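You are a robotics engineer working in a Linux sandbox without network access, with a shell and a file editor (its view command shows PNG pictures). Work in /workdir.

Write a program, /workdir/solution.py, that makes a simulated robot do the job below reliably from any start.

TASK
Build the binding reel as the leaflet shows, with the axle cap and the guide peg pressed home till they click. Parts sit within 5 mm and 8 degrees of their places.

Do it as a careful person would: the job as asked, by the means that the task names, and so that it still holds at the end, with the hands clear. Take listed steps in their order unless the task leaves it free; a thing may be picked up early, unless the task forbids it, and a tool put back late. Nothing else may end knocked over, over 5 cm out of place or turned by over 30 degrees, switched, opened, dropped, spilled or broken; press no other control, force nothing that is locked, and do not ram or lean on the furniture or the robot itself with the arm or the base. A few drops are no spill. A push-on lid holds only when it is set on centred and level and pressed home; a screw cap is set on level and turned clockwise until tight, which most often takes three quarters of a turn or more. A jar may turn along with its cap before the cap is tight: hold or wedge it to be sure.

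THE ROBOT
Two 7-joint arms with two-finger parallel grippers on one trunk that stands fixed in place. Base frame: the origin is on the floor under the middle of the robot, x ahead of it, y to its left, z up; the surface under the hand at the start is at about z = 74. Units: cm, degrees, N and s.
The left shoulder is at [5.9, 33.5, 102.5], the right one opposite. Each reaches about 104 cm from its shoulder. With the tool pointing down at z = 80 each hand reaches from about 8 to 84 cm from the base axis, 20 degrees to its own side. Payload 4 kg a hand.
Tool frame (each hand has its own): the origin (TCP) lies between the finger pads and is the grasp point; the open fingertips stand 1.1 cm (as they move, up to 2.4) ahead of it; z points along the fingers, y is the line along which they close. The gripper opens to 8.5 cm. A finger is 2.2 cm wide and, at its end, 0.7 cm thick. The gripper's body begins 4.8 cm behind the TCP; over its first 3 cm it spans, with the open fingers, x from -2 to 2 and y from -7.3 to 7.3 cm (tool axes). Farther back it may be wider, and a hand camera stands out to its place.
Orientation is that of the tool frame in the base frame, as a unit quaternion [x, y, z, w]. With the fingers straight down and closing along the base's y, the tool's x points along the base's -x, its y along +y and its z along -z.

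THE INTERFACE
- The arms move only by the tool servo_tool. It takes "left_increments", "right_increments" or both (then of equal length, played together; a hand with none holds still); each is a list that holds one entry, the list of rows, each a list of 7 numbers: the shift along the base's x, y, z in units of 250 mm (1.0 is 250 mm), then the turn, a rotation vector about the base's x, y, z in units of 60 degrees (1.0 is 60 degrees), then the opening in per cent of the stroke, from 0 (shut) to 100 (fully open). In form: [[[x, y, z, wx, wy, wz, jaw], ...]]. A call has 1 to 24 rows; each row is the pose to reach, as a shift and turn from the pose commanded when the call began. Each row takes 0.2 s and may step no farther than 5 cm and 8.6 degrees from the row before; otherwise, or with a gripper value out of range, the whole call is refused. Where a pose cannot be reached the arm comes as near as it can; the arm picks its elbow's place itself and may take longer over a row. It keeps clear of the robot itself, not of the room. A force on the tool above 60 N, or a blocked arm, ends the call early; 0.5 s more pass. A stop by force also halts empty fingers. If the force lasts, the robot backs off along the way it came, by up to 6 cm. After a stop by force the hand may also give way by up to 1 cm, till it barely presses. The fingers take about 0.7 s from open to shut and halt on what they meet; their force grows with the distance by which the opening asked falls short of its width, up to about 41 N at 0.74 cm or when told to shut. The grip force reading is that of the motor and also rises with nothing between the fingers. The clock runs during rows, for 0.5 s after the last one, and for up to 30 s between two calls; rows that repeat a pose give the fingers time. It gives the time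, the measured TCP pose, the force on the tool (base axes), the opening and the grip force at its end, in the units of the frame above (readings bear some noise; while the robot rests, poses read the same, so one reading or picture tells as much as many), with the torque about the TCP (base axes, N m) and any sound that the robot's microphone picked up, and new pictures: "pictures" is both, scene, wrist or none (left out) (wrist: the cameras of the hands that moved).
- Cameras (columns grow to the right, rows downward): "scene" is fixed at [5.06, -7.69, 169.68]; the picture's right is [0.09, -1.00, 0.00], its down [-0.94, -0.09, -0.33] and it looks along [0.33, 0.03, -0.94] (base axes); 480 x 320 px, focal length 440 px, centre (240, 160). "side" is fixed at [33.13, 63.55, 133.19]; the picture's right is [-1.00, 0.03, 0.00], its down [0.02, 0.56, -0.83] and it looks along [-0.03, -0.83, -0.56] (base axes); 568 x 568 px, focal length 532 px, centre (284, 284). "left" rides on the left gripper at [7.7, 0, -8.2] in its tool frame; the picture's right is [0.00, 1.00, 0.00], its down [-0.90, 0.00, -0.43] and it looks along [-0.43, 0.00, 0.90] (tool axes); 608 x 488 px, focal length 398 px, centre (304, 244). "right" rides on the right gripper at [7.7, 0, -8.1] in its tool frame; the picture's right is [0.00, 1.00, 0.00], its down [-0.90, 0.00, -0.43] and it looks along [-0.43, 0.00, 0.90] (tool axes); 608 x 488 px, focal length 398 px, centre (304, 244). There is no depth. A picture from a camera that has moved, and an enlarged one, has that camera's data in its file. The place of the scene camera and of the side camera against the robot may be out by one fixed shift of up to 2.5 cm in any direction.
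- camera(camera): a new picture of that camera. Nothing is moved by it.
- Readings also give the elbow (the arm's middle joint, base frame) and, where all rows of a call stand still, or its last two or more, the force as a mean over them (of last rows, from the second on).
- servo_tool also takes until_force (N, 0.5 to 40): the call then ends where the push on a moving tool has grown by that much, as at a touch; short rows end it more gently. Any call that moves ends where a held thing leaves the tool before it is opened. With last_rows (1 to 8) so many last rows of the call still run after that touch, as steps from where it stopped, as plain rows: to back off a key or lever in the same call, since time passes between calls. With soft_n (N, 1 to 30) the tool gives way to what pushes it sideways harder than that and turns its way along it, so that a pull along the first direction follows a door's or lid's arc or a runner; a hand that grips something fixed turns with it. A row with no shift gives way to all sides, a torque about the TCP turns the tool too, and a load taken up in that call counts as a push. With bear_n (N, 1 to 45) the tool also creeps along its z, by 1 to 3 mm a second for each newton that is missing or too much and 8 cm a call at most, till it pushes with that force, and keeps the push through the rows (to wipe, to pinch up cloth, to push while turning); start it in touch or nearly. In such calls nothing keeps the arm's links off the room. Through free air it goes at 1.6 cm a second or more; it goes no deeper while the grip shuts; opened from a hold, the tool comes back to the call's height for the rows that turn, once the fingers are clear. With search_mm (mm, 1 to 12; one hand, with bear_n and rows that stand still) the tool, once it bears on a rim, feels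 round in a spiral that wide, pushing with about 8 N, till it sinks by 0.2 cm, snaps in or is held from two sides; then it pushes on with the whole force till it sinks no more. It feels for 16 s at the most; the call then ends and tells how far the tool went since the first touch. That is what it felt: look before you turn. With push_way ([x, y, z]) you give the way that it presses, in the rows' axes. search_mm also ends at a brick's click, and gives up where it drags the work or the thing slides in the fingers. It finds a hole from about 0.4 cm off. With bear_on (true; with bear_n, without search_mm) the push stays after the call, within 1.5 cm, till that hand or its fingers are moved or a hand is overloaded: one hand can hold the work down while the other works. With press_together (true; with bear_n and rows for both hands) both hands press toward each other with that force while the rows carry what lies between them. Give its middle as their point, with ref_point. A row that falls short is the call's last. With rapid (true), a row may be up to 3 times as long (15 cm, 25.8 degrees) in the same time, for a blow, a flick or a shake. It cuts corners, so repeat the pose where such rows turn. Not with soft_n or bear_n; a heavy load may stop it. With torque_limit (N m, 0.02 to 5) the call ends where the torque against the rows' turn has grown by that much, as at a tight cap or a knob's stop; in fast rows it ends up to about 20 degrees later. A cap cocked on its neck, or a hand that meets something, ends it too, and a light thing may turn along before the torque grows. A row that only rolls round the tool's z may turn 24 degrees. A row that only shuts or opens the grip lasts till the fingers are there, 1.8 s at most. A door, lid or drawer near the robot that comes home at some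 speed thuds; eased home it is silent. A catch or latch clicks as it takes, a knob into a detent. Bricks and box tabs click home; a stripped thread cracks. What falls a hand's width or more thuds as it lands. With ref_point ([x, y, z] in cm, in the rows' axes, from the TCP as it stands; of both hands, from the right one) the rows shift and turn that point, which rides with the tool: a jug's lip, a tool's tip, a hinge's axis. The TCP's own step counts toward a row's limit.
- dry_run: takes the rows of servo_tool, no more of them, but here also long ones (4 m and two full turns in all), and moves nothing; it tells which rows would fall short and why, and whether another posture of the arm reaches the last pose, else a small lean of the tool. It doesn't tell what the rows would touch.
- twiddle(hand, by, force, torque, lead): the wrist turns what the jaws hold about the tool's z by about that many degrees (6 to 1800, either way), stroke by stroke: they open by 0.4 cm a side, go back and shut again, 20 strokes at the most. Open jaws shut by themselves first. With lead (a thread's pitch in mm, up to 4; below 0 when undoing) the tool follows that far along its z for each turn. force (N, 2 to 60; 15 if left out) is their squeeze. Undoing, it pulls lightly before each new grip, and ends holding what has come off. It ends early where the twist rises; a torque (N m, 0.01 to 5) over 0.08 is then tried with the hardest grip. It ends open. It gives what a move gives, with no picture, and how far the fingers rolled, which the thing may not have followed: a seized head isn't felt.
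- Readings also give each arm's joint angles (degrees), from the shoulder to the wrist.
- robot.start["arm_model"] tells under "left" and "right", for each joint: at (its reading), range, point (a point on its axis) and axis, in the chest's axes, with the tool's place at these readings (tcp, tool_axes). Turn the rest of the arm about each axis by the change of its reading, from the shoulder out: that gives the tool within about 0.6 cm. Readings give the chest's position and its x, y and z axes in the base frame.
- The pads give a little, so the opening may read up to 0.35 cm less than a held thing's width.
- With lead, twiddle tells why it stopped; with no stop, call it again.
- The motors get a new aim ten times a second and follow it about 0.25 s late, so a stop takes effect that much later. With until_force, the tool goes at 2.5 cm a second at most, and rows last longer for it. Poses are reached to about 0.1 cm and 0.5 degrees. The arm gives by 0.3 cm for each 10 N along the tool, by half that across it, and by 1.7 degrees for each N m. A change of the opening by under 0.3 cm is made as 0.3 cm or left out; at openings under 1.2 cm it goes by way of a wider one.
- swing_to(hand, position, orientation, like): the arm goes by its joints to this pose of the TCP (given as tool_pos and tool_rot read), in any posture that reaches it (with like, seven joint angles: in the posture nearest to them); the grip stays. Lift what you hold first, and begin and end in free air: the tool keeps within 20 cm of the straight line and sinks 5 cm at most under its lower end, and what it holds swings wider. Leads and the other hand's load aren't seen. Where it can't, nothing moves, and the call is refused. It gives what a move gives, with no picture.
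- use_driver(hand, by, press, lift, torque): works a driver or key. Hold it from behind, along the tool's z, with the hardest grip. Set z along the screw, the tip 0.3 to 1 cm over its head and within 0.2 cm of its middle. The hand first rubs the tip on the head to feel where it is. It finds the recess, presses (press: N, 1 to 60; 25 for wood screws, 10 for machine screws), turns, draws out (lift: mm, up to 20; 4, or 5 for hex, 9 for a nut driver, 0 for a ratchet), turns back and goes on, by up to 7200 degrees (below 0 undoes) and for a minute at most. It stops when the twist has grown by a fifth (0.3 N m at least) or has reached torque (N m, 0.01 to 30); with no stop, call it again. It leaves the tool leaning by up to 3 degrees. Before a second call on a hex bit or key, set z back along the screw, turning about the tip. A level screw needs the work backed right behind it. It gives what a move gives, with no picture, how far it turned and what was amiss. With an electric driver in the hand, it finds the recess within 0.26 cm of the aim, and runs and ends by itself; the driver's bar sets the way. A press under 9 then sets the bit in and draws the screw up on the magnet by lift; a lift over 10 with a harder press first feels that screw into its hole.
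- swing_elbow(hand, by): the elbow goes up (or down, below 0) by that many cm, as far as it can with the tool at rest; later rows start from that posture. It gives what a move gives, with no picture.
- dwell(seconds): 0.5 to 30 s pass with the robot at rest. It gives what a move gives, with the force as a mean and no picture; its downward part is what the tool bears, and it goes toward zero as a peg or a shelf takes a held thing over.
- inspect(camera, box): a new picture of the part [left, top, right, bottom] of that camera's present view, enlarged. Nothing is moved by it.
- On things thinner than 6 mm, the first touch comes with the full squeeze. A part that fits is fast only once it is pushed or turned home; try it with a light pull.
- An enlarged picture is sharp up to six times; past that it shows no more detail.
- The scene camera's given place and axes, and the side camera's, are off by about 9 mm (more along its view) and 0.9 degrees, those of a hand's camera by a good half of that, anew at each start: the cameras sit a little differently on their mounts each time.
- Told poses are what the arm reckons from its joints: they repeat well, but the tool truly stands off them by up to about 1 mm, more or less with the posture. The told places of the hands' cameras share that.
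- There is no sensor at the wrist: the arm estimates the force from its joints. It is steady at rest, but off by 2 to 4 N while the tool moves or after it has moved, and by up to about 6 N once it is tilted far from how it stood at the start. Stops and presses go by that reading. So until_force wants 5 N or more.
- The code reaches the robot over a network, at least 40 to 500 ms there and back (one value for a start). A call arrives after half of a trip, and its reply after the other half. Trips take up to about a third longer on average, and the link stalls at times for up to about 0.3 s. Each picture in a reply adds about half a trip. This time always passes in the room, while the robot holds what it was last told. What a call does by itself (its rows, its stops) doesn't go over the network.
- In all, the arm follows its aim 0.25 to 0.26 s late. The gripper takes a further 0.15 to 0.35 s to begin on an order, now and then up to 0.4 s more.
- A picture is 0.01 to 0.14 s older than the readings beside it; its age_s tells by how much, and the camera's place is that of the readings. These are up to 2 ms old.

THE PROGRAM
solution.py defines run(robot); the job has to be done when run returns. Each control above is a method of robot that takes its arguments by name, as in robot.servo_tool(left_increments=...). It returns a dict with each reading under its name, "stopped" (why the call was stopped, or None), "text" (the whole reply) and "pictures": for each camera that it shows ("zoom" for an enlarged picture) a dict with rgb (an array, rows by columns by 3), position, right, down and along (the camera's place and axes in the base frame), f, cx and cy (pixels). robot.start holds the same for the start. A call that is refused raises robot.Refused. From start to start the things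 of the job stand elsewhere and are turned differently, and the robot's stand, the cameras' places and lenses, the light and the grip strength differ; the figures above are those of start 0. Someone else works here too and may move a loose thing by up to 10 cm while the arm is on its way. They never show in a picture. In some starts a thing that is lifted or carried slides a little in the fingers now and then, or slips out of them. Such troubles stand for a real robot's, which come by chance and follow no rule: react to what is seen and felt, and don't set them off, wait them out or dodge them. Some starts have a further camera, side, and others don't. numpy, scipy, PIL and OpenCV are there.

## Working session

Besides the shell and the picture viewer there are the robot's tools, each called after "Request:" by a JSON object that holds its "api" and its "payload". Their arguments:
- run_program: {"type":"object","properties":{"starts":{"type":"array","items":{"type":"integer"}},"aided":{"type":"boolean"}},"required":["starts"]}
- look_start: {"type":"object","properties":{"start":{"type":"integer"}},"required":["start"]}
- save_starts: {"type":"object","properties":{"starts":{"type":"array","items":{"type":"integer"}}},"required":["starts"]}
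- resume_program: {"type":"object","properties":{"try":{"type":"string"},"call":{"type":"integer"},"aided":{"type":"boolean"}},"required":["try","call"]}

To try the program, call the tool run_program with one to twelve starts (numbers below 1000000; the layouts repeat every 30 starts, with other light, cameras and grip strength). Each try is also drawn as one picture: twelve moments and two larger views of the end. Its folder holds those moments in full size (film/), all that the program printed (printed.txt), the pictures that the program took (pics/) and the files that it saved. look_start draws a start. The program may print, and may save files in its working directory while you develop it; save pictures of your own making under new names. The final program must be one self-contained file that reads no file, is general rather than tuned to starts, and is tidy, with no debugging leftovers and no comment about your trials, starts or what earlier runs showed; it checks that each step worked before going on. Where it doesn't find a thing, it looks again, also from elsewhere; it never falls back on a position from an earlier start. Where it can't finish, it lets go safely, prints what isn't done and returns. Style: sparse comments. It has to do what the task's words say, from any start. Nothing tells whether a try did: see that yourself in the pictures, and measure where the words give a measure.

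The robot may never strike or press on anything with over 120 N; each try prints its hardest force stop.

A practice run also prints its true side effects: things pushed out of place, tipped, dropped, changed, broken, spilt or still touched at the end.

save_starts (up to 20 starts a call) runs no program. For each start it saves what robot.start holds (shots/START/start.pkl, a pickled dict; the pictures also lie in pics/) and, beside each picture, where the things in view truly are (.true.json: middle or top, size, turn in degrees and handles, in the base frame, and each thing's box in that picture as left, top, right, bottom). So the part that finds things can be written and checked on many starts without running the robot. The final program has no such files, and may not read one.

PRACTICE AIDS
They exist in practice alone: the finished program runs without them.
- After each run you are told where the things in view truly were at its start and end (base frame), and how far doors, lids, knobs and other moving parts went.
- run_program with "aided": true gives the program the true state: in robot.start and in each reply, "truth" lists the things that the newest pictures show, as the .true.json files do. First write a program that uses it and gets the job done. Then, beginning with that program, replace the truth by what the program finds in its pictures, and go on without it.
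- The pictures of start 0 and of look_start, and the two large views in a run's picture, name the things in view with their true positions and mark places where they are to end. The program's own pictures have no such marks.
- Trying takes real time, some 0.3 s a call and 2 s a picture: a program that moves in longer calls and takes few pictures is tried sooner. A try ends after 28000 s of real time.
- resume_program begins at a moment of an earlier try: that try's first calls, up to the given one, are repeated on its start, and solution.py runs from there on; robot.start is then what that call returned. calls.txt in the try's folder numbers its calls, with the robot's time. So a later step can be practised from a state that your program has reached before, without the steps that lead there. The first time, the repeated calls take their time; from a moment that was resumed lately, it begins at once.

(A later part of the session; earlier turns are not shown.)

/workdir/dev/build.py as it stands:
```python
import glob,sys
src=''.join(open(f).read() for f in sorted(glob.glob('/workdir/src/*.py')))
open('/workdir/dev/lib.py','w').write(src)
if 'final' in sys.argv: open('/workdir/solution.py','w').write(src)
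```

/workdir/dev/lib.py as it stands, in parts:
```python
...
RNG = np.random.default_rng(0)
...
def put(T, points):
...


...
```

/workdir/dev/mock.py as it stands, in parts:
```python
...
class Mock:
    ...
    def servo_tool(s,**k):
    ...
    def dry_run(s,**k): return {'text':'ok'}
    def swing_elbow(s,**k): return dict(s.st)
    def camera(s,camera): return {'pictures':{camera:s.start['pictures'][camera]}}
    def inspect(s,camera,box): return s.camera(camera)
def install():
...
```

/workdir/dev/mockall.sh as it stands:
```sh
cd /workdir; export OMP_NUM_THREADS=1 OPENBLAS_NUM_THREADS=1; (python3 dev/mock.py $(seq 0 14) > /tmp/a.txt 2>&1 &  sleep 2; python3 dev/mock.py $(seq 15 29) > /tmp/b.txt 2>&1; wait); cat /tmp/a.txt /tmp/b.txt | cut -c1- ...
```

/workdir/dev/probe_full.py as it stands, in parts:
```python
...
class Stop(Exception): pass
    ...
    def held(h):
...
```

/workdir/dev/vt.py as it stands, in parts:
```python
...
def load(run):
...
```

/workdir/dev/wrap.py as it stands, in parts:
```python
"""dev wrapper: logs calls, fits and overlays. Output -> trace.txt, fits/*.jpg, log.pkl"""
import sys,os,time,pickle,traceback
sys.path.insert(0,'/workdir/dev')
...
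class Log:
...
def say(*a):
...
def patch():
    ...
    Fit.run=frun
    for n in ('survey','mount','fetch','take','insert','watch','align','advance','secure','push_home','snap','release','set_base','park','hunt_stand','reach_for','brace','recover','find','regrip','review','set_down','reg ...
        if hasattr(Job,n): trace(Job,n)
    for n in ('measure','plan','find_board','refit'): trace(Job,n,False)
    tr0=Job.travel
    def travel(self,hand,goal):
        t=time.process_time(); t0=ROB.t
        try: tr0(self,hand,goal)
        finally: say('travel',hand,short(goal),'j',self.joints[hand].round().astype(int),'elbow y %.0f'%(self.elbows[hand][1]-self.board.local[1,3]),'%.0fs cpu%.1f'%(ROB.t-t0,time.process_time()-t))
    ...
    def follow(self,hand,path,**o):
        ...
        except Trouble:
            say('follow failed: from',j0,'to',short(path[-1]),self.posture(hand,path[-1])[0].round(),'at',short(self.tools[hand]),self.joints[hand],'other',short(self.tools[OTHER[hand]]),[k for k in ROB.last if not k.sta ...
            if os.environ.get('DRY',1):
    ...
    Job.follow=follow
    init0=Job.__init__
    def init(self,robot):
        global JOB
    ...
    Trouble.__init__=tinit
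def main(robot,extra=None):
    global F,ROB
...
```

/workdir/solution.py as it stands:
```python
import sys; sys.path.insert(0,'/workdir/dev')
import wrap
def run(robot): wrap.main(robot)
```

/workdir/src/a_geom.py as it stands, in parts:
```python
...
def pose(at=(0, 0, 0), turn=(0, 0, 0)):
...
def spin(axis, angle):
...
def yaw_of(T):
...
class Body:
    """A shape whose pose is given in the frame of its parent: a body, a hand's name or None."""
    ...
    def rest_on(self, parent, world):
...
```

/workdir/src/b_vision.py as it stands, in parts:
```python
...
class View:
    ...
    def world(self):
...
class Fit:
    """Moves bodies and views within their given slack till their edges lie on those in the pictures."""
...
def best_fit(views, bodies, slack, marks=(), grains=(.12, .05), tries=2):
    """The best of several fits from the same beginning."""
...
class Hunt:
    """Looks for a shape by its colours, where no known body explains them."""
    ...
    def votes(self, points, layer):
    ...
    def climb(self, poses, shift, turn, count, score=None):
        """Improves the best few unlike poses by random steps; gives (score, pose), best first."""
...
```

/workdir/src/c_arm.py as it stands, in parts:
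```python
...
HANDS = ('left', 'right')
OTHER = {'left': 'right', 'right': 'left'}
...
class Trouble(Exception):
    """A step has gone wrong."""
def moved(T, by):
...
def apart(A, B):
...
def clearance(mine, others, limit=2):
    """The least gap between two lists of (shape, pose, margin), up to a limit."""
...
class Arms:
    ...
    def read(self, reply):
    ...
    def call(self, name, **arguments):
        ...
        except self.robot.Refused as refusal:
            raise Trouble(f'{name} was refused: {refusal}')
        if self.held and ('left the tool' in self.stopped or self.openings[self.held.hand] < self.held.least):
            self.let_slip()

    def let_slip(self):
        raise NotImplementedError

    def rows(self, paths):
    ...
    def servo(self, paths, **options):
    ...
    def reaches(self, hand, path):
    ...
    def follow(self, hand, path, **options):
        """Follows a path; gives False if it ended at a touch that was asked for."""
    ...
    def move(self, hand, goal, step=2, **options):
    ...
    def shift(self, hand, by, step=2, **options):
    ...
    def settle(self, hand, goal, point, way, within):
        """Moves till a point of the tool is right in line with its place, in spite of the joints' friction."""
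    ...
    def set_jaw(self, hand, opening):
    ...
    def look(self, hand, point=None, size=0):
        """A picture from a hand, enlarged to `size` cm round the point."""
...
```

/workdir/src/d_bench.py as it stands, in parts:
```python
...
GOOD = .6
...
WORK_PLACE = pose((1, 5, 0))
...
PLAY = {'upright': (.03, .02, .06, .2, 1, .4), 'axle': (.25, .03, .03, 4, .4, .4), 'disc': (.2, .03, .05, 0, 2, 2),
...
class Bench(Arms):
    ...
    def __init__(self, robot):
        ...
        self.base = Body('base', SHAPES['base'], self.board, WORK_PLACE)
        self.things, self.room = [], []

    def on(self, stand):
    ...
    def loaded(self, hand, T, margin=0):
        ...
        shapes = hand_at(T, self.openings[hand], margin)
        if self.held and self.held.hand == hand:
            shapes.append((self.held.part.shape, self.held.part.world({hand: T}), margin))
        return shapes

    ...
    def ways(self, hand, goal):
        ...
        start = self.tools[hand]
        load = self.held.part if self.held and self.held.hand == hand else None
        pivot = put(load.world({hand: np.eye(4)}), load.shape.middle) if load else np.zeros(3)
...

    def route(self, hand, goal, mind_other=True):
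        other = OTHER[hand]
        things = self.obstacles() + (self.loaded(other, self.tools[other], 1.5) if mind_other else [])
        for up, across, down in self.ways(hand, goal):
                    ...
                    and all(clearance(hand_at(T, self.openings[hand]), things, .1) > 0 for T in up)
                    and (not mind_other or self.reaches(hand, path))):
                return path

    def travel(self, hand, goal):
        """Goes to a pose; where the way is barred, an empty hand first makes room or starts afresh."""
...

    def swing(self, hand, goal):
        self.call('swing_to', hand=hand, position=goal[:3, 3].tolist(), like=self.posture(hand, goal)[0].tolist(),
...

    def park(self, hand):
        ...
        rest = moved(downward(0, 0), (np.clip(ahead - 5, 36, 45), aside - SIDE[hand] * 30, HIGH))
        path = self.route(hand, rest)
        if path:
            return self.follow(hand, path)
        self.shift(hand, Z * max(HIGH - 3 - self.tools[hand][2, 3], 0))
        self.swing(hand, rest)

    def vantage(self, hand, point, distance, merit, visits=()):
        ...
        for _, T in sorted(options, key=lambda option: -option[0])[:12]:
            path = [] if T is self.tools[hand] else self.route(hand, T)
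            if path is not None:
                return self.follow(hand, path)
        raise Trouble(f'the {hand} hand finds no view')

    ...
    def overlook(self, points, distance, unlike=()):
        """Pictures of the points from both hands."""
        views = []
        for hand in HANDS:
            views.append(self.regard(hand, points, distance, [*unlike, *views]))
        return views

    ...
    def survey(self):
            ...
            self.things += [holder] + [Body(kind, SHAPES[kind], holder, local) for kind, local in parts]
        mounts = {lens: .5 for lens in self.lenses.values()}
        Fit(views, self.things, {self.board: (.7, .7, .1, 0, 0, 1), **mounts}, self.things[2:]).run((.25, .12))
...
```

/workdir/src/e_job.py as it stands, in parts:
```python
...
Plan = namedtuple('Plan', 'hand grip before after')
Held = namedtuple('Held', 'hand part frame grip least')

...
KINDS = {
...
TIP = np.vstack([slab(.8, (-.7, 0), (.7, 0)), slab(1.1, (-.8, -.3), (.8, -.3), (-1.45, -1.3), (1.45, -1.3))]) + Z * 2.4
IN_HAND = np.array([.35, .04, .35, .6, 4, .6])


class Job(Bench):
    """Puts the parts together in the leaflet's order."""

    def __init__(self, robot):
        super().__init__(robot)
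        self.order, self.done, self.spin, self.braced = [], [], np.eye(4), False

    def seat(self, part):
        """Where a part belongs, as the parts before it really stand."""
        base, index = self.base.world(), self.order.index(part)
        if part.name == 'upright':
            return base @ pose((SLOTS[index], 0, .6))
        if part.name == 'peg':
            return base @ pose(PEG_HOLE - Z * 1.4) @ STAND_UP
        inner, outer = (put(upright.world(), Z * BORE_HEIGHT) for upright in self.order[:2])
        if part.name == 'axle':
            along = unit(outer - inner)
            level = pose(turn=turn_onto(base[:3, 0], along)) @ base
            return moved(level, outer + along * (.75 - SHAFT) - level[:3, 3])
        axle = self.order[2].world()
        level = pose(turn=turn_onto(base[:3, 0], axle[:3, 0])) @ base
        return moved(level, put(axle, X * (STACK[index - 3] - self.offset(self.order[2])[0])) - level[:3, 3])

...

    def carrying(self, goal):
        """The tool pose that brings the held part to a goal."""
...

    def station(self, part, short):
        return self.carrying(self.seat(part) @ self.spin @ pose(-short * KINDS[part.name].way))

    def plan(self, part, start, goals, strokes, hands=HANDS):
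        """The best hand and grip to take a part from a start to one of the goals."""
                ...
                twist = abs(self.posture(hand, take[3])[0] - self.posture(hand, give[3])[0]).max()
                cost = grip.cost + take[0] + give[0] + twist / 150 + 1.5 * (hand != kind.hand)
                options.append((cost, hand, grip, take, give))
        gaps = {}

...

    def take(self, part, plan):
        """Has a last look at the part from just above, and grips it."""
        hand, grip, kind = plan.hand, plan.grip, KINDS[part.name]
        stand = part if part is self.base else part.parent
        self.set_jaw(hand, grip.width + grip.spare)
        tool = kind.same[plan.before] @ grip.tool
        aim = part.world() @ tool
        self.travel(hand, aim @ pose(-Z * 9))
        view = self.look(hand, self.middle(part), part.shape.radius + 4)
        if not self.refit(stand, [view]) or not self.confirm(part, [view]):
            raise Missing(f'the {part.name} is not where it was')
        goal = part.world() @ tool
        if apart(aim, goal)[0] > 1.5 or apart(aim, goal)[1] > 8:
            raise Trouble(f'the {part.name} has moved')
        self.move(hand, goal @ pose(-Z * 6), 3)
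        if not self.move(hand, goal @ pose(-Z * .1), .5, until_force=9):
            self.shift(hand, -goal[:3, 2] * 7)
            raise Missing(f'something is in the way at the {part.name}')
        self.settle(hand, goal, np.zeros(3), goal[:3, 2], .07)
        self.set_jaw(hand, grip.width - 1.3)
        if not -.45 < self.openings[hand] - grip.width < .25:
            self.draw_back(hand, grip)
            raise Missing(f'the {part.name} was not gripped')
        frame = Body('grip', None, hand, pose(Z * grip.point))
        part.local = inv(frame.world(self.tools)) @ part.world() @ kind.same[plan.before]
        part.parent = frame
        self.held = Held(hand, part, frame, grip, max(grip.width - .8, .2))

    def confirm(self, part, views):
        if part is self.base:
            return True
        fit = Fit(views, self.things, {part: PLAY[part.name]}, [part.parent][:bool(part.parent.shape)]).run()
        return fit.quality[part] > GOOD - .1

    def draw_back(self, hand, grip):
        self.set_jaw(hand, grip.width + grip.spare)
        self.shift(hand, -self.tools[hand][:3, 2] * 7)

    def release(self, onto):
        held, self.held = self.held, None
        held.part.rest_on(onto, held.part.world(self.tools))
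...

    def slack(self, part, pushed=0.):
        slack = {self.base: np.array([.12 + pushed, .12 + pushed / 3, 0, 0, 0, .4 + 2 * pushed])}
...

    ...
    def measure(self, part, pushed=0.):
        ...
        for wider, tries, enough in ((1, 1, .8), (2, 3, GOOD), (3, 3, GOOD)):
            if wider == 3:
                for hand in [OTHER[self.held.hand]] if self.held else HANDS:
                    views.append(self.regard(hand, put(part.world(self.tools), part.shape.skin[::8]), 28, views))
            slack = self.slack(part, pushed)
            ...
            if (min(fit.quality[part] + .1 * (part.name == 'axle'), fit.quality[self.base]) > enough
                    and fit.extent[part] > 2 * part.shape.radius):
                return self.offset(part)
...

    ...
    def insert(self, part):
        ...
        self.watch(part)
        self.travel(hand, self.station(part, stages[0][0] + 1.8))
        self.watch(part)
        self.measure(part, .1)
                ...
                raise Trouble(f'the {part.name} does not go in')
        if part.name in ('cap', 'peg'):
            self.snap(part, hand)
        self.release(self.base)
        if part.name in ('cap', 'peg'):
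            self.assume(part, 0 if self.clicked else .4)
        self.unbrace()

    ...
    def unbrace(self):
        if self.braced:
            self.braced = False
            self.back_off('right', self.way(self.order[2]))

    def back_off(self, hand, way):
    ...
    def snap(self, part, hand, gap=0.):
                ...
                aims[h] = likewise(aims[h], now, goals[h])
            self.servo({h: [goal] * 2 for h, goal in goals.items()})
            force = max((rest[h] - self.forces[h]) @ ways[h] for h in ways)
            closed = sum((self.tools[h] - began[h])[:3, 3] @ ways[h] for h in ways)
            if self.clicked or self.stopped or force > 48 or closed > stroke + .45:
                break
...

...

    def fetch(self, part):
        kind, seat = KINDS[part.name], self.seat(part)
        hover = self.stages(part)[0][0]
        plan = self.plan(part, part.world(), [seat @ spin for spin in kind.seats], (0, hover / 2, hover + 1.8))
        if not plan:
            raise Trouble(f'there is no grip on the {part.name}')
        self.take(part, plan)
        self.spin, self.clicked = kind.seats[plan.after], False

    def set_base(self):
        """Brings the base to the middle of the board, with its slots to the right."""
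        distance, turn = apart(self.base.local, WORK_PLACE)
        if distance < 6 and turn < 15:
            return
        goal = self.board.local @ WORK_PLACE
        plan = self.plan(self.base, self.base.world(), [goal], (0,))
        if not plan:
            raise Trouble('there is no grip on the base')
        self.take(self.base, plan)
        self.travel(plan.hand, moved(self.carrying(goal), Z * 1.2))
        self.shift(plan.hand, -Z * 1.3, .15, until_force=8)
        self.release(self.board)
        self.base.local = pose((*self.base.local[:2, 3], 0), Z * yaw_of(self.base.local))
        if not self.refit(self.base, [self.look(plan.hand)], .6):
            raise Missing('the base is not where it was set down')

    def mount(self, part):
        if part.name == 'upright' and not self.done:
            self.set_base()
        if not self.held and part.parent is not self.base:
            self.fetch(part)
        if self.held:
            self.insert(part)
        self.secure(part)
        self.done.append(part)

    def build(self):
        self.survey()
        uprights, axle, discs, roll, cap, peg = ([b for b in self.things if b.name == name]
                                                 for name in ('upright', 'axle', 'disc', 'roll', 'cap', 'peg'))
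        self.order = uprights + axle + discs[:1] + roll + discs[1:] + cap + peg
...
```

```bash
cd /workdir; cp -r src /tmp/src_before_recovery; python3 - <<'EOF'
def sub(f,a,b):
    s=open(f).read(); assert s.count(a)==1,(f,a,s.count(a)); open(f,'w').write(s.replace(a,b))
# ---- arms
sub('src/c_arm.py','''        if self.held and ('left the tool' in self.stopped or self.openings[self.held.hand] < self.held.least):
            self.let_slip()

    def let_slip(self):
        raise NotImplementedError
''','''        if self.held and ('left the tool' in self.stopped or self.emptied()):
            raise Trouble(f'the {self.held.part.name} slipped from the fingers')

    def holds(self, hand):
        return bool(self.held) and self.held.hand == hand

    def emptied(self):
        return self.openings[self.held.hand] < max(self.held.grip.width - .8, .2)
''')
# ---- vision
s=open('src/b_vision.py').read()
s+='''
    def anywhere(self, cells, lying, level, count=3):
        """Poses of the shape at any tilt near the level, through those cells of space that show its colours."""
        chosen = RNG.integers(len(self.points), size=16000)
        turns = Rotation.from_rotvec(RNG.uniform(0, 360, (len(chosen), 1)) * Z, degrees=True).as_matrix()
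        poses = np.array(lying)[RNG.integers(len(lying), size=len(chosen))]
        poses[:, :3, :3] = turns @ poses[:, :3, :3]
        poses[::3, :3, :3] = Rotation.from_quat(RNG.normal(size=(len(poses[::3]), 4))).as_matrix()
        poses[:, :3, 3] = -np.einsum('nij,nj->ni', poses[:, :3, :3], self.points[chosen])
        for layer in np.unique(self.layer):
            mine = self.layer[chosen] == layer
            poses[mine, :3, 3] += RNG.choice(cells[np.argsort(-self.votes(cells, layer))[:400]], mine.sum())

        def score(poses):
            lowest = (poses[:, 2, :3] @ self.points.T).min(1) + poses[:, 2, 3]
            return self.score(poses) - .03 * abs(lowest - level) - .3 * np.maximum(level - 1 - lowest, 0)

        return self.climb(poses, .7, 10, count, score)
'''
open('src/b_vision.py','w').write(s)
# ---- bench
f='src/d_bench.py'
sub(f,'''        if self.held and self.held.hand == hand:
            shapes''','''        if self.holds(hand):
            shapes''')
sub(f,"self.held.part if self.held and self.held.hand == hand else None","self.held.part if self.holds(hand) else None")
sub(f,'''    def route(self, hand, goal, mind_other=True):
''','''    def route(self, hand, goal, mind_other=True):
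        """A free way to the goal, as its poses up and onward."""
''')
sub(f,'''self.reaches(hand, path))):
                return path
''','''self.reaches(hand, path))):
                return up, across + down
''')
s=open(f).read()
a=s.index("    def travel(self"); b=s.index("    def swing(self")
s=s[:a]+'''    def travel(self, hand, goal, once_up=None):
        """Goes to a pose; where the way is barred, an empty hand first makes room or starts afresh."""
        legs = self.route(hand, goal)
        for mover in (OTHER[hand], hand)[::1 if legs or self.route(hand, goal, False) else -1]:
            if not legs and not self.holds(mover):
                self.park(mover)
                legs = self.route(hand, goal)
        if not legs:
            raise Trouble(f'the {hand} hand has no free way')
        up, onward = legs
        if once_up:
            self.follow(hand, up)
            once_up()
        self.follow(hand, onward if once_up else up + onward)

'''+s[b:]
open(f,'w').write(s)
sub(f,'''        path = self.route(hand, rest)
        if path:
            return self.follow(hand, path)
''','''        legs = self.route(hand, rest)
        if legs:
            return self.follow(hand, sum(legs, []))
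''')
sub(f,'''            path = [] if T is self.tools[hand] else self.route(hand, T)
            if path is not None:
                return self.follow(hand, path)
''','''            legs = ([], []) if T is self.tools[hand] else self.route(hand, T)
            if legs:
                return self.follow(hand, sum(legs, []))
''')
sub(f,'''        """Pictures of the points from both hands."""
        views = []
        for hand in HANDS:
            views.append(self.regard(hand, points, distance, [*unlike, *views]))
''','''        """Two pictures of the points, from both hands if they are free."""
        views = []
        for hand in HANDS:
            views.append(self.regard(OTHER[hand] if self.holds(hand) else hand, points, distance, [*unlike, *views]))
''')
sub(f,"self.things, self.room = [], []","self.things, self.room, self.packed = [], [], {}")
sub(f,'''        mounts = {lens''','''        self.packed = {body: (body.parent, body.local) for body in self.things}
        mounts = {lens''')

old=open('src/e_job.py').read()
def cut(a,b): return old[old.index(a):old.index(b)]
head=old[:old.index("STACK = ")]
head=head.replace("'hand part frame grip least'","'hand part frame grip origin'")
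grip=head+'''IN_HAND = np.array([.35, .04, .35, .6, 4, .6])
LOOSE = np.array([1, 1, 1, 12, 12, 12])

# The ways in which each part lies at rest.
LYING = {'upright': [spin(Y, 90), spin(X, 90)], 'axle': [spin(X, 90), spin(X, -90)], 'disc': [spin(Y, 90)],
         'roll': [pose(), spin(Y, 90)], 'cap': [pose(), spin(Y, 90), spin(Y, -90)], 'peg': [pose()]}


def grid(*ranges):
    return np.stack(np.meshgrid(*(np.arange(*r) for r in ranges)), -1).reshape(-1, 3)


class Handler(Bench):
    """Takes parts up, sets them down, and finds them again when they are lost."""

    def __init__(self, robot):
        super().__init__(robot)
        self.setbacks = 0

'''+cut("    def carrying(self","    def station(self")+cut("    def plan(self","    def take(self").replace('''1.5 * (hand != kind.hand)
''','''1.5 * (hand != kind.hand)
                cost += RNG.random() * .4 * self.setbacks
''')+'''    def take(self, part, plan):
        """Has a last look at the part from just above, and grips it."""
        hand, grip, kind = plan.hand, plan.grip, KINDS[part.name]
        stand = part if part is self.base else part.parent
        self.set_jaw(hand, grip.width + grip.spare)
        tool = kind.same[plan.before] @ grip.tool
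        aim = part.world() @ tool
        self.travel(hand, aim @ pose(-Z * 9))
        view = self.look(hand, self.middle(part), part.shape.radius + 4)
        if not self.refit(stand, [view]) or not self.confirm(part, [view]):
            raise Trouble(f'the {part.name} is not where it was')
        goal = part.world() @ tool
        if apart(aim, goal)[0] > 1.5 or apart(aim, goal)[1] > 8:
            raise Trouble(f'the {part.name} has moved')
        self.move(hand, goal @ pose(-Z * 6), 3)
        if not self.move(hand, goal @ pose(-Z * .1), .5, until_force=9):
            if apart(self.tools[hand], goal)[0] > .4:
                self.draw_back(hand, grip)
                raise Trouble(f'something is in the way at the {part.name}')
            goal = goal @ pose(-Z * .35)
        self.settle(hand, goal, np.zeros(3), goal[:3, 2], .07)
        self.set_jaw(hand, grip.width - 1.3)
        if not -.45 < self.openings[hand] - grip.width < .25:
            self.draw_back(hand, grip)
            raise Trouble(f'the {part.name} was not gripped')
        frame, origin = Body('grip', None, hand, pose(Z * grip.point)), part.world() @ kind.same[plan.before]
        part.parent, part.local = frame, inv(frame.world(self.tools)) @ origin
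        self.held = Held(hand, part, frame, grip, origin)

    def confirm(self, part, views):
        if part is self.base:
            return True
        fit = Fit(views, self.things, {part: PLAY[part.name]}, [part.parent][:bool(part.parent.shape)]).run()
        return fit.quality[part] > GOOD - .1

    def grip_is_good(self):
        """Tells by the hand's own camera whether the held part has come along."""
        hand, part, frame, _, origin = self.held
        views, gripped = [self.look(hand, self.middle(part), part.shape.radius + 3)], frame.local
        along = best_fit(views, self.things, {frame: IN_HAND * 1.5}, [part]).quality[part]
        behind = Body(part.name, part.shape, None, origin)
        others = [body for body in self.things if body is not part]
        stayed = Fit(views, others + [behind], {behind: LOOSE * .1}).run().quality[behind]
        if along > GOOD - .15 and (along > stayed - .1 or apart(part.world(self.tools), origin)[0] < 1.5):
            return True
        frame.local = gripped
        return False

    def carry(self, goal):
        """Takes the held part to a pose; before it goes sideways, makes sure that it was lifted."""
        def check():
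            if not self.grip_is_good():
                raise Trouble(f'the {self.held.part.name} has slid in the fingers')

        self.travel(self.held.hand, self.carrying(goal), check)

    def draw_back(self, hand, grip):
        self.set_jaw(hand, grip.width + grip.spare)
        self.shift(hand, -self.tools[hand][:3, 2] * 7)

    def release(self):
        held, self.held = self.held, None
        self.lay(held.part, held.part.world(self.tools))
        self.draw_back(held.hand, held.grip)

    def lower(self, depth):
        self.shift(self.held.hand, -Z * depth, .2, until_force=7)
        self.release()

    def set_down(self, goal):
        self.carry(moved(goal, Z * 1.2))
        self.lower(1.3)

    def put_back(self):
        hand, goal = self.held.hand, self.carrying(self.held.origin)
        if norm((goal - self.tools[hand])[:2, 3]) > 1:
            self.travel(hand, moved(goal, Z * 4))
        self.lower(max(self.tools[hand][2, 3] - goal[2, 3], 0))

    def lay(self, part, T):
        """Notes a part as lying loose."""
        T = inv(self.board.local) @ T
        if part is self.base:
            part.parent, part.local = self.board, pose((*T[:2, 3], 0), Z * yaw_of(T))
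        else:
            part.rest_on(Body('spot', None, self.board, pose(put(T, part.shape.middle))), self.board.local @ T)

    def free_poses(self, part):
        """Poses in which the part may be laid on the barest patch of the board."""
        things, poses = self.obstacles([part, self.board, self.room[0]]), []
        for lying, azimuth in product(LYING[part.name][:2], range(0, 360, 45)):
            T = spin(Z, azimuth) @ lying @ pose(-part.shape.middle)
            T = moved(T, -Z * put(T, part.shape.corners)[:, 2].min())
            spots = [self.board.local @ moved(T, spot) for spot in grid((-10, 14, 2), (-12, -3, 2), (0, 1))]
            gaps = [clearance([(part.shape, P, 0)], things, 4) for P in spots]
            poses += [spots[np.argmax(gaps)]] if max(gaps) > .8 else []
        return poses

    def trace(self, part, views, guesses):
        """The guess that fits the pictures best, also when turned end for end, and how well it fits."""
        others, fits = [body for body in self.things if body is not part], []

        def attempt(T, slack, grains):
            spot = Body('spot', None, None, pose(put(T, part.shape.middle)))
            body = Body(part.name, part.shape, spot, inv(spot.local) @ T)
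            fit = Fit(views, others + [body], {spot: LOOSE * slack}, [body]).run(grains)
            fits.append((fit.score, fit.quality[body] * min(fit.extent[body] / part.shape.radius / 3, 1), body.world()))
            return max(fits, key=lambda item: item[0])

        for guess in guesses:
            _, _, best = attempt(guess, .6, (.2, .1, .05))
        middle = pose(part.shape.middle)
        for axis in (X, Y, Z):
            attempt(best @ middle @ spin(axis, 180) @ inv(middle), .3, (.12, .05))
        _, _, best = max(fits, key=lambda item: item[0])
        return attempt(best, .2, (.08,))[1:]

    def sightings(self, part, views, cells):
        known = [body for body in self.things[1:] if body is not part]
        hunt = Hunt(views, part.shape, known, self.board)
        return [T for _, T in hunt.anywhere(cells, LYING[part.name], self.board.local[2, 3], 5)]

    def find(self, part, views, guesses):
        """Looks for a part at the guesses and all round, first from afar and then closely."""
        cells = put(self.board.local, grid((-50, 42, .7), (-26, 26, .7), (-.3, 4.5, 1)))
        for side in (0, -1, 1):
            if side:
                views = self.overlook(put(self.board.local, grid((-14, 15, 7), (-20, 21, 10), (0, 1)) + X * side * 24), 40)
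            _, rough = self.trace(part, views, guesses + self.sightings(part, views, cells))
            self.lay(part, rough)
            centre, close = self.middle(part), []
            for _ in range(2):
                close += self.overlook(put(rough, part.shape.skin[::6]), 28, close)
                near = centre + grid((-9, 9, .5), (-9, 9, .5), (-3, 3, .6))
                quality, T = self.trace(part, close, [rough] + self.sightings(part, close, near))
                if quality > GOOD + .05 * (part.name != 'axle'):
                    lowest = put(T, part.shape.corners)[:, 2].min() - self.board.local[2, 3]
                    return self.lay(part, moved(T, -Z * sum(lowest - z for z in (-.8, 0, 2.6) if abs(lowest - z) < .25)))
        raise Trouble(f'the {part.name} is not to be found')
'''
open('src/e_grip.py','w').write(grip)

job='''

# ---------------------------------------------------------------- the job

'''+cut("STACK = ","IN_HAND = ")+'''

'''+cut("class Job(Bench)","    def carrying(self").replace("Job(Bench)","Job(Handler)")+'''    def station(self, part, short):
        return self.carrying(self.seat(part) @ self.spin @ pose(-short * KINDS[part.name].way))

'''+cut("    def slack(self","    def fetch(self")+'''    def fetch(self, part):
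        """Grips a part so that it can go in; if no grip does, lays it down another way first."""
        kind, hover = KINDS[part.name], self.stages(part)[0][0]
        seats, strokes = [self.seat(part) @ turn for turn in kind.seats], (0, hover / 2, hover + 1.8)
        plan = self.plan(part, part.world(), seats, strokes)
        if not plan:
            free = self.free_poses(part)
            for goals in ([T for T in free if self.plan(part, T, seats, strokes)], free):
                plan = self.plan(part, part.world(), goals, ())
                if plan:
                    self.take(part, plan)
                    self.set_down(goals[plan.after])
                    return self.fetch(part) if goals is not free else self.review(part)
            raise Trouble(f'there is no grip on the {part.name}')
        self.take(part, plan)
        self.spin, self.clicked = kind.seats[plan.after], False

    def set_base(self):
        """Brings the base to the middle of the board, with its slots to the right."""
        distance, turn = apart(self.base.local, WORK_PLACE)
        if distance < 6 and turn < 15:
            return
        goal = self.board.local @ WORK_PLACE
        plan = self.plan(self.base, self.base.world(), [goal], (0,))
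        if not plan:
            raise Trouble('there is no grip on the base')
        self.take(self.base, plan)
        self.set_down(goal)
        if not self.refit(self.base, [self.look(plan.hand)], .6):
            raise Trouble('the base is not where it was set down')

    def mount(self, part):
        if not self.held and not self.on(self.base):
            self.set_base()
        if not self.held and part.parent is not self.base:
            self.fetch(part)
        if self.held:
            self.insert(part)
        if part.parent is not self.base:
            raise Trouble(f'the {part.name} lies awkwardly')
        self.secure(part)

    def review(self, part):
        """Looks the board over, and finds out anew where the holders, the base and the part are."""
        loose = not self.held and part.parent not in self.things
        views = self.overlook(put(self.board.local, grid((-28, 29, 8), (-13, 14, 13), (2, 3))), 46)
        things, self.things = self.things, [body for body in self.things if body is not part or not loose]
        for stand in self.on(self.board):
            if not self.refit(stand, views, .4):
                self.hunt_stand(stand, views)
        self.things = things
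        if not self.held:
            holder, place = self.packed[part]
            self.find(part, views, [part.world(), holder.world() @ place, self.seat(part)])
            short, aside, turn = self.offset(part)
            if short < self.stages(part)[-1 - (part.name == 'axle')][0] - .6 and aside < .7 and turn < 15:
                part.rest_on(self.base, part.world())

    def free_hands(self, keep):
        """Draws the hands out of the work; a held part is put back, unless it may be kept and sits well."""
        if self.held:
            hand, part = self.held.hand, self.held.part
            self.read(self.robot.dwell(seconds=1))
            if self.emptied() or self.clicked:
                self.release()
            elif part is not self.base:
                short, aside, _ = self.offset(part)
                if aside < 1.5 and short < self.stages(part)[0][0] + 1:
                    self.shift(hand, -self.way(part) * (self.stages(part)[0][0] + 1.8 - short), .4, until_force=15)
        self.unbrace()
        if self.held and not (keep and self.held.part is not self.base and self.grip_is_good()):
            self.put_back()
        for hand in HANDS:
            if not self.holds(hand):
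                self.park(hand)

    def build(self):
        self.survey()
        uprights, axle, discs, roll, cap, peg = ([b for b in self.things if b.name == name]
                                                 for name in ('upright', 'axle', 'disc', 'roll', 'cap', 'peg'))
        self.order = uprights + axle + discs[:1] + roll + discs[1:] + cap + peg
        self.assemble()

    def assemble(self):
        while len(self.done) < len(self.order):
            part = self.order[len(self.done)]
            try:
                if self.setbacks:
                    self.free_hands(keep=self.setbacks % 2)
                    self.review(part)
                self.mount(part)
            except Trouble as trouble:
                self.setbacks += 1
                if self.setbacks > 7:
                    raise
                print(f'Trying again: {trouble}')
            else:
                self.done.append(part)
                self.setbacks, self.clicked = 0, False


def run(robot):
    job = Job(robot)
    try:
        job.build()
    except Trouble as trouble:
        print(f'Not done: {trouble}. Not fitted:', ', '.join(part.name for part in job.order[len(job.done):]) or 'all')
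    for _ in range(3):
        try:
            return job.free_hands(keep=False)
        except Trouble as trouble:
            print(f'The hands are not clear: {trouble}')
'''
job=job.replace("raise Missing(","raise Trouble(")
def rep(a,b):
    global job
    assert job.count(a)==1,a; job=job.replace(a,b)
rep("        self.travel(hand, self.station(part, stages[0][0] + 1.8))\n","        self.carry(self.seat(part) @ self.spin @ pose(-(stages[0][0] + 1.8) * KINDS[part.name].way))\n")
rep('''        self.release(self.base)
        if part.name in ('cap', 'peg'):
            self.assume(part, 0 if self.clicked else .4)
''','''        short = .4 * (not self.clicked) if part.name in ('cap', 'peg') else self.offset(part)[0]
        self.release()
        self.assume(part, short)
''')
rep('''            if wider == 3:
''','''            if wider == 3:
                self.unbrace()
''')
rep('''        if part.name in ('cap', 'peg'):
            self.snap(part, hand)
''','''        if part.name == 'cap':
            self.brace([self.tools[hand]])
        if part.name in ('cap', 'peg'):
            self.snap(part, hand)
''')
rep('''        axle = self.order[2]
        way, stroke = self.way(axle)''','''        if self.braced:
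            return
        axle = self.order[2]
        way, stroke = self.way(axle)''')
rep("fit.extent[part] > 2 * part.shape.radius","fit.extent[part] > 1.5 * part.shape.radius")
rep('''            self.servo({h: [goal] * 2 for h, goal in goals.items()})
''','''            home = self.clicked
            self.servo({h: [goal] * 2 for h, goal in goals.items()})
''')
rep("if self.clicked or self.stopped or force > 48 or closed > stroke + .45:","if home or self.stopped or force > 48 or closed > stroke + .45:")
open('src/f_job.py','w').write(job)
import os; os.remove('src/e_job.py')
EOF
grep -n "Missing\|let_slip\|least" src/*.py; python3 dev/build.py; python3 -c "
import sys; sys.path.insert(0,'dev'); import lib"
```

```text
src/a_geom.py:140:        least = limit
src/a_geom.py:142:            near = points[norm(points - middle, axis=1) < radius + least]
src/a_geom.py:144:                least = min(least, (near @ planes[:, :3].T + planes[:, 3]).max(1).min())
src/a_geom.py:145:        return least
src/b_vision.py:234:        """A robust least-squares step toward the nearest edges; also rates how well each body fits."""
src/c_arm.py:58:    """The least gap between two lists of (shape, pose, margin), up to a limit."""
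```

```bash
cd /workdir; python3 - <<'EOF'
def sub(f,a,b):
    s=open(f).read(); assert s.count(a)==1,(f,a,s.count(a)); open(f,'w').write(s.replace(a,b))
sub('src/f_job.py','''                part.rest_on(self.base, part.world())
''','''                part.rest_on(self.base, part.world())
            elif norm(self.middle(part) - put(holder.world() @ place, part.shape.middle)) < .6:
                part.rest_on(holder, part.world())
''')
f='dev/wrap.py'
sub(f,"'recover','find','regrip','review','set_down','regard'):","'free_hands','find','review','set_down','put_back','carry'):")
sub(f,"('measure','plan','find_board','refit')","('measure','plan','find_board','refit','grip_is_good','trace')")
sub(f,"    def travel(self,hand,goal):","    def travel(self,hand,goal,*a):")
sub(f,"tr0(self,hand,goal)","tr0(self,hand,goal,*a)")
sub(f,"            say('follow failed: from'","            if 'fell short' not in str(sys.exc_info()[1]): raise\n            say('follow failed: from'")
sub(f,",[k for k in ROB.last if not k.startswith(('left','right','chest'))])",")")
sub(f,"    init0=Job.__init__\n","""    def keep(self):
        if os.path.isdir('fits'): pickle.dump(({k:v for k,v in self.__dict__.items() if k!='robot'},ROB.start),open('fits/state%d.pkl'%ROB.n,'wb'))
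    for n in ('mount','free_hands'):
        def g(self,*a,_f=getattr(Job,n),**k):
            keep(self); return _f(self,*a,**k)
        setattr(Job,n,g)
    fi0=Job.find
    def find(self,part,*a):
        try: fi0(self,part,*a)
        finally:
            T=part.world(); say('found',part.name,self.middle(part).round(2),'x',T[:3,0].round(2),'z',T[:3,2].round(2),'| truth',[(t['centre'],t['yaw'],t['tilt']) for t in (ROB.truth or []) if t['name'].endswith(part.name)])
    Job.find=find
    init0=Job.__init__
""")
s=open(f).read()
s=s[:s.index("def main(")]+'''def drops(plan):
    """plan: {index in order: share of the onward way}: the fingers let go there, once"""
    def extra(w):
        tr=Job.travel
        def travel(self,hand,goal,*a):
            k=self.order.index(self.held.part) if a and self.held.part in self.order else None
            if k in plan:
                up,on=self.route(hand,goal) or ([],[]); share=plan.pop(k)
                self.follow(hand,up+on[:int(round(share*len(on)))]); say('INJECT drop',self.held.part.name,short(self.held.part.world(self.tools)))
                ROB.servo_tool(**{hand+'_increments':[[[0]*6+[min(100,(self.held.grip.width+1.2)/.085)]]]})
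                self.servo({hand:[self.tools[hand]]})
            tr(self,hand,goal,*a)
        Job.travel=travel
    return extra
def main(robot,extra=None,state=None,upto=8):
    global F,ROB
    os.makedirs('fits',exist_ok=True); F=open('trace.txt','w'); ROB=Log(robot); patch()
    if extra: extra(sys.modules[__name__])
    if state:
        run,n=state; d,ROB.start=pickle.load(open(glob.glob(f'/workdir/runs/{run}*/fits/state{n}.pkl')[0],'rb')); ROB.n=n
        def build(self):
            self.__dict__.update(d); self.read(robot.start); self.assemble()
        Job.build=build
    m0=Job.mount
    def mount(self,part):
        if len(self.done)>=upto: raise SystemExit
        m0(self,part)
    Job.mount=mount
    t=time.time()
    try: lib.run(ROB)
    except SystemExit: pass
    except Exception: say(traceback.format_exc()); print(traceback.format_exc()[-600:])
    print('calls',ROB.n,'t %.0f'%ROB.t,'real %.0f'%(time.time()-t),'cpu %.0f'%time.process_time(),'done',len(JOB.done))
def start_number(robot):
    """dev only: which of the saved starts this is"""
    for f in glob.glob('/workdir/shots/*/start.pkl'):
        if pickle.load(open(f,'rb'))['left_tool_pos']==robot.start['left_tool_pos']: return int(f.split('/')[-2])
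'''
s=s.replace("import sys,os,time,pickle,traceback","import sys,os,time,pickle,traceback,glob")
open(f,'w').write(s)
sub('dev/mock.py',"    def swing_elbow(s,**k): return dict(s.st)\n","    def swing_elbow(s,**k): return dict(s.st)\n    dwell=swing_elbow\n")
EOF
cat > solution.py <<'EOF'
import sys; sys.path.insert(0,'/workdir/dev')
import wrap
P={9:{0:.3,1:.8,2:.4},10:{0:.6,1:.15,2:.9,4:.5},11:{1:.5,4:.3,6:.5,7:.5},13:{0:1,4:.9,6:.2,7:.2},14:{2:.2,6:.9,7:.9},15:{0:.15,3:.4}}
def run(robot): wrap.main(robot,wrap.drops(P.get(wrap.start_number(robot),{})))
EOF
python3 dev/build.py; (time python3 dev/mock.py 1 0) 2>&1 | tail -8; python3 - <<'EOF'
import pickle,glob
print(len({tuple(pickle.load(open(f,'rb'))['left_tool_pos']) for f in glob.glob('/workdir/shots/*/start.pkl')}))
EOF
```

```text
1 board [45. 11.] done 8 t 277 real 23
0 board [37. -6.] done 8 t 295 real 24

real	0m48.834s
user	1m0.864s
sys	0m0.197s
30
```

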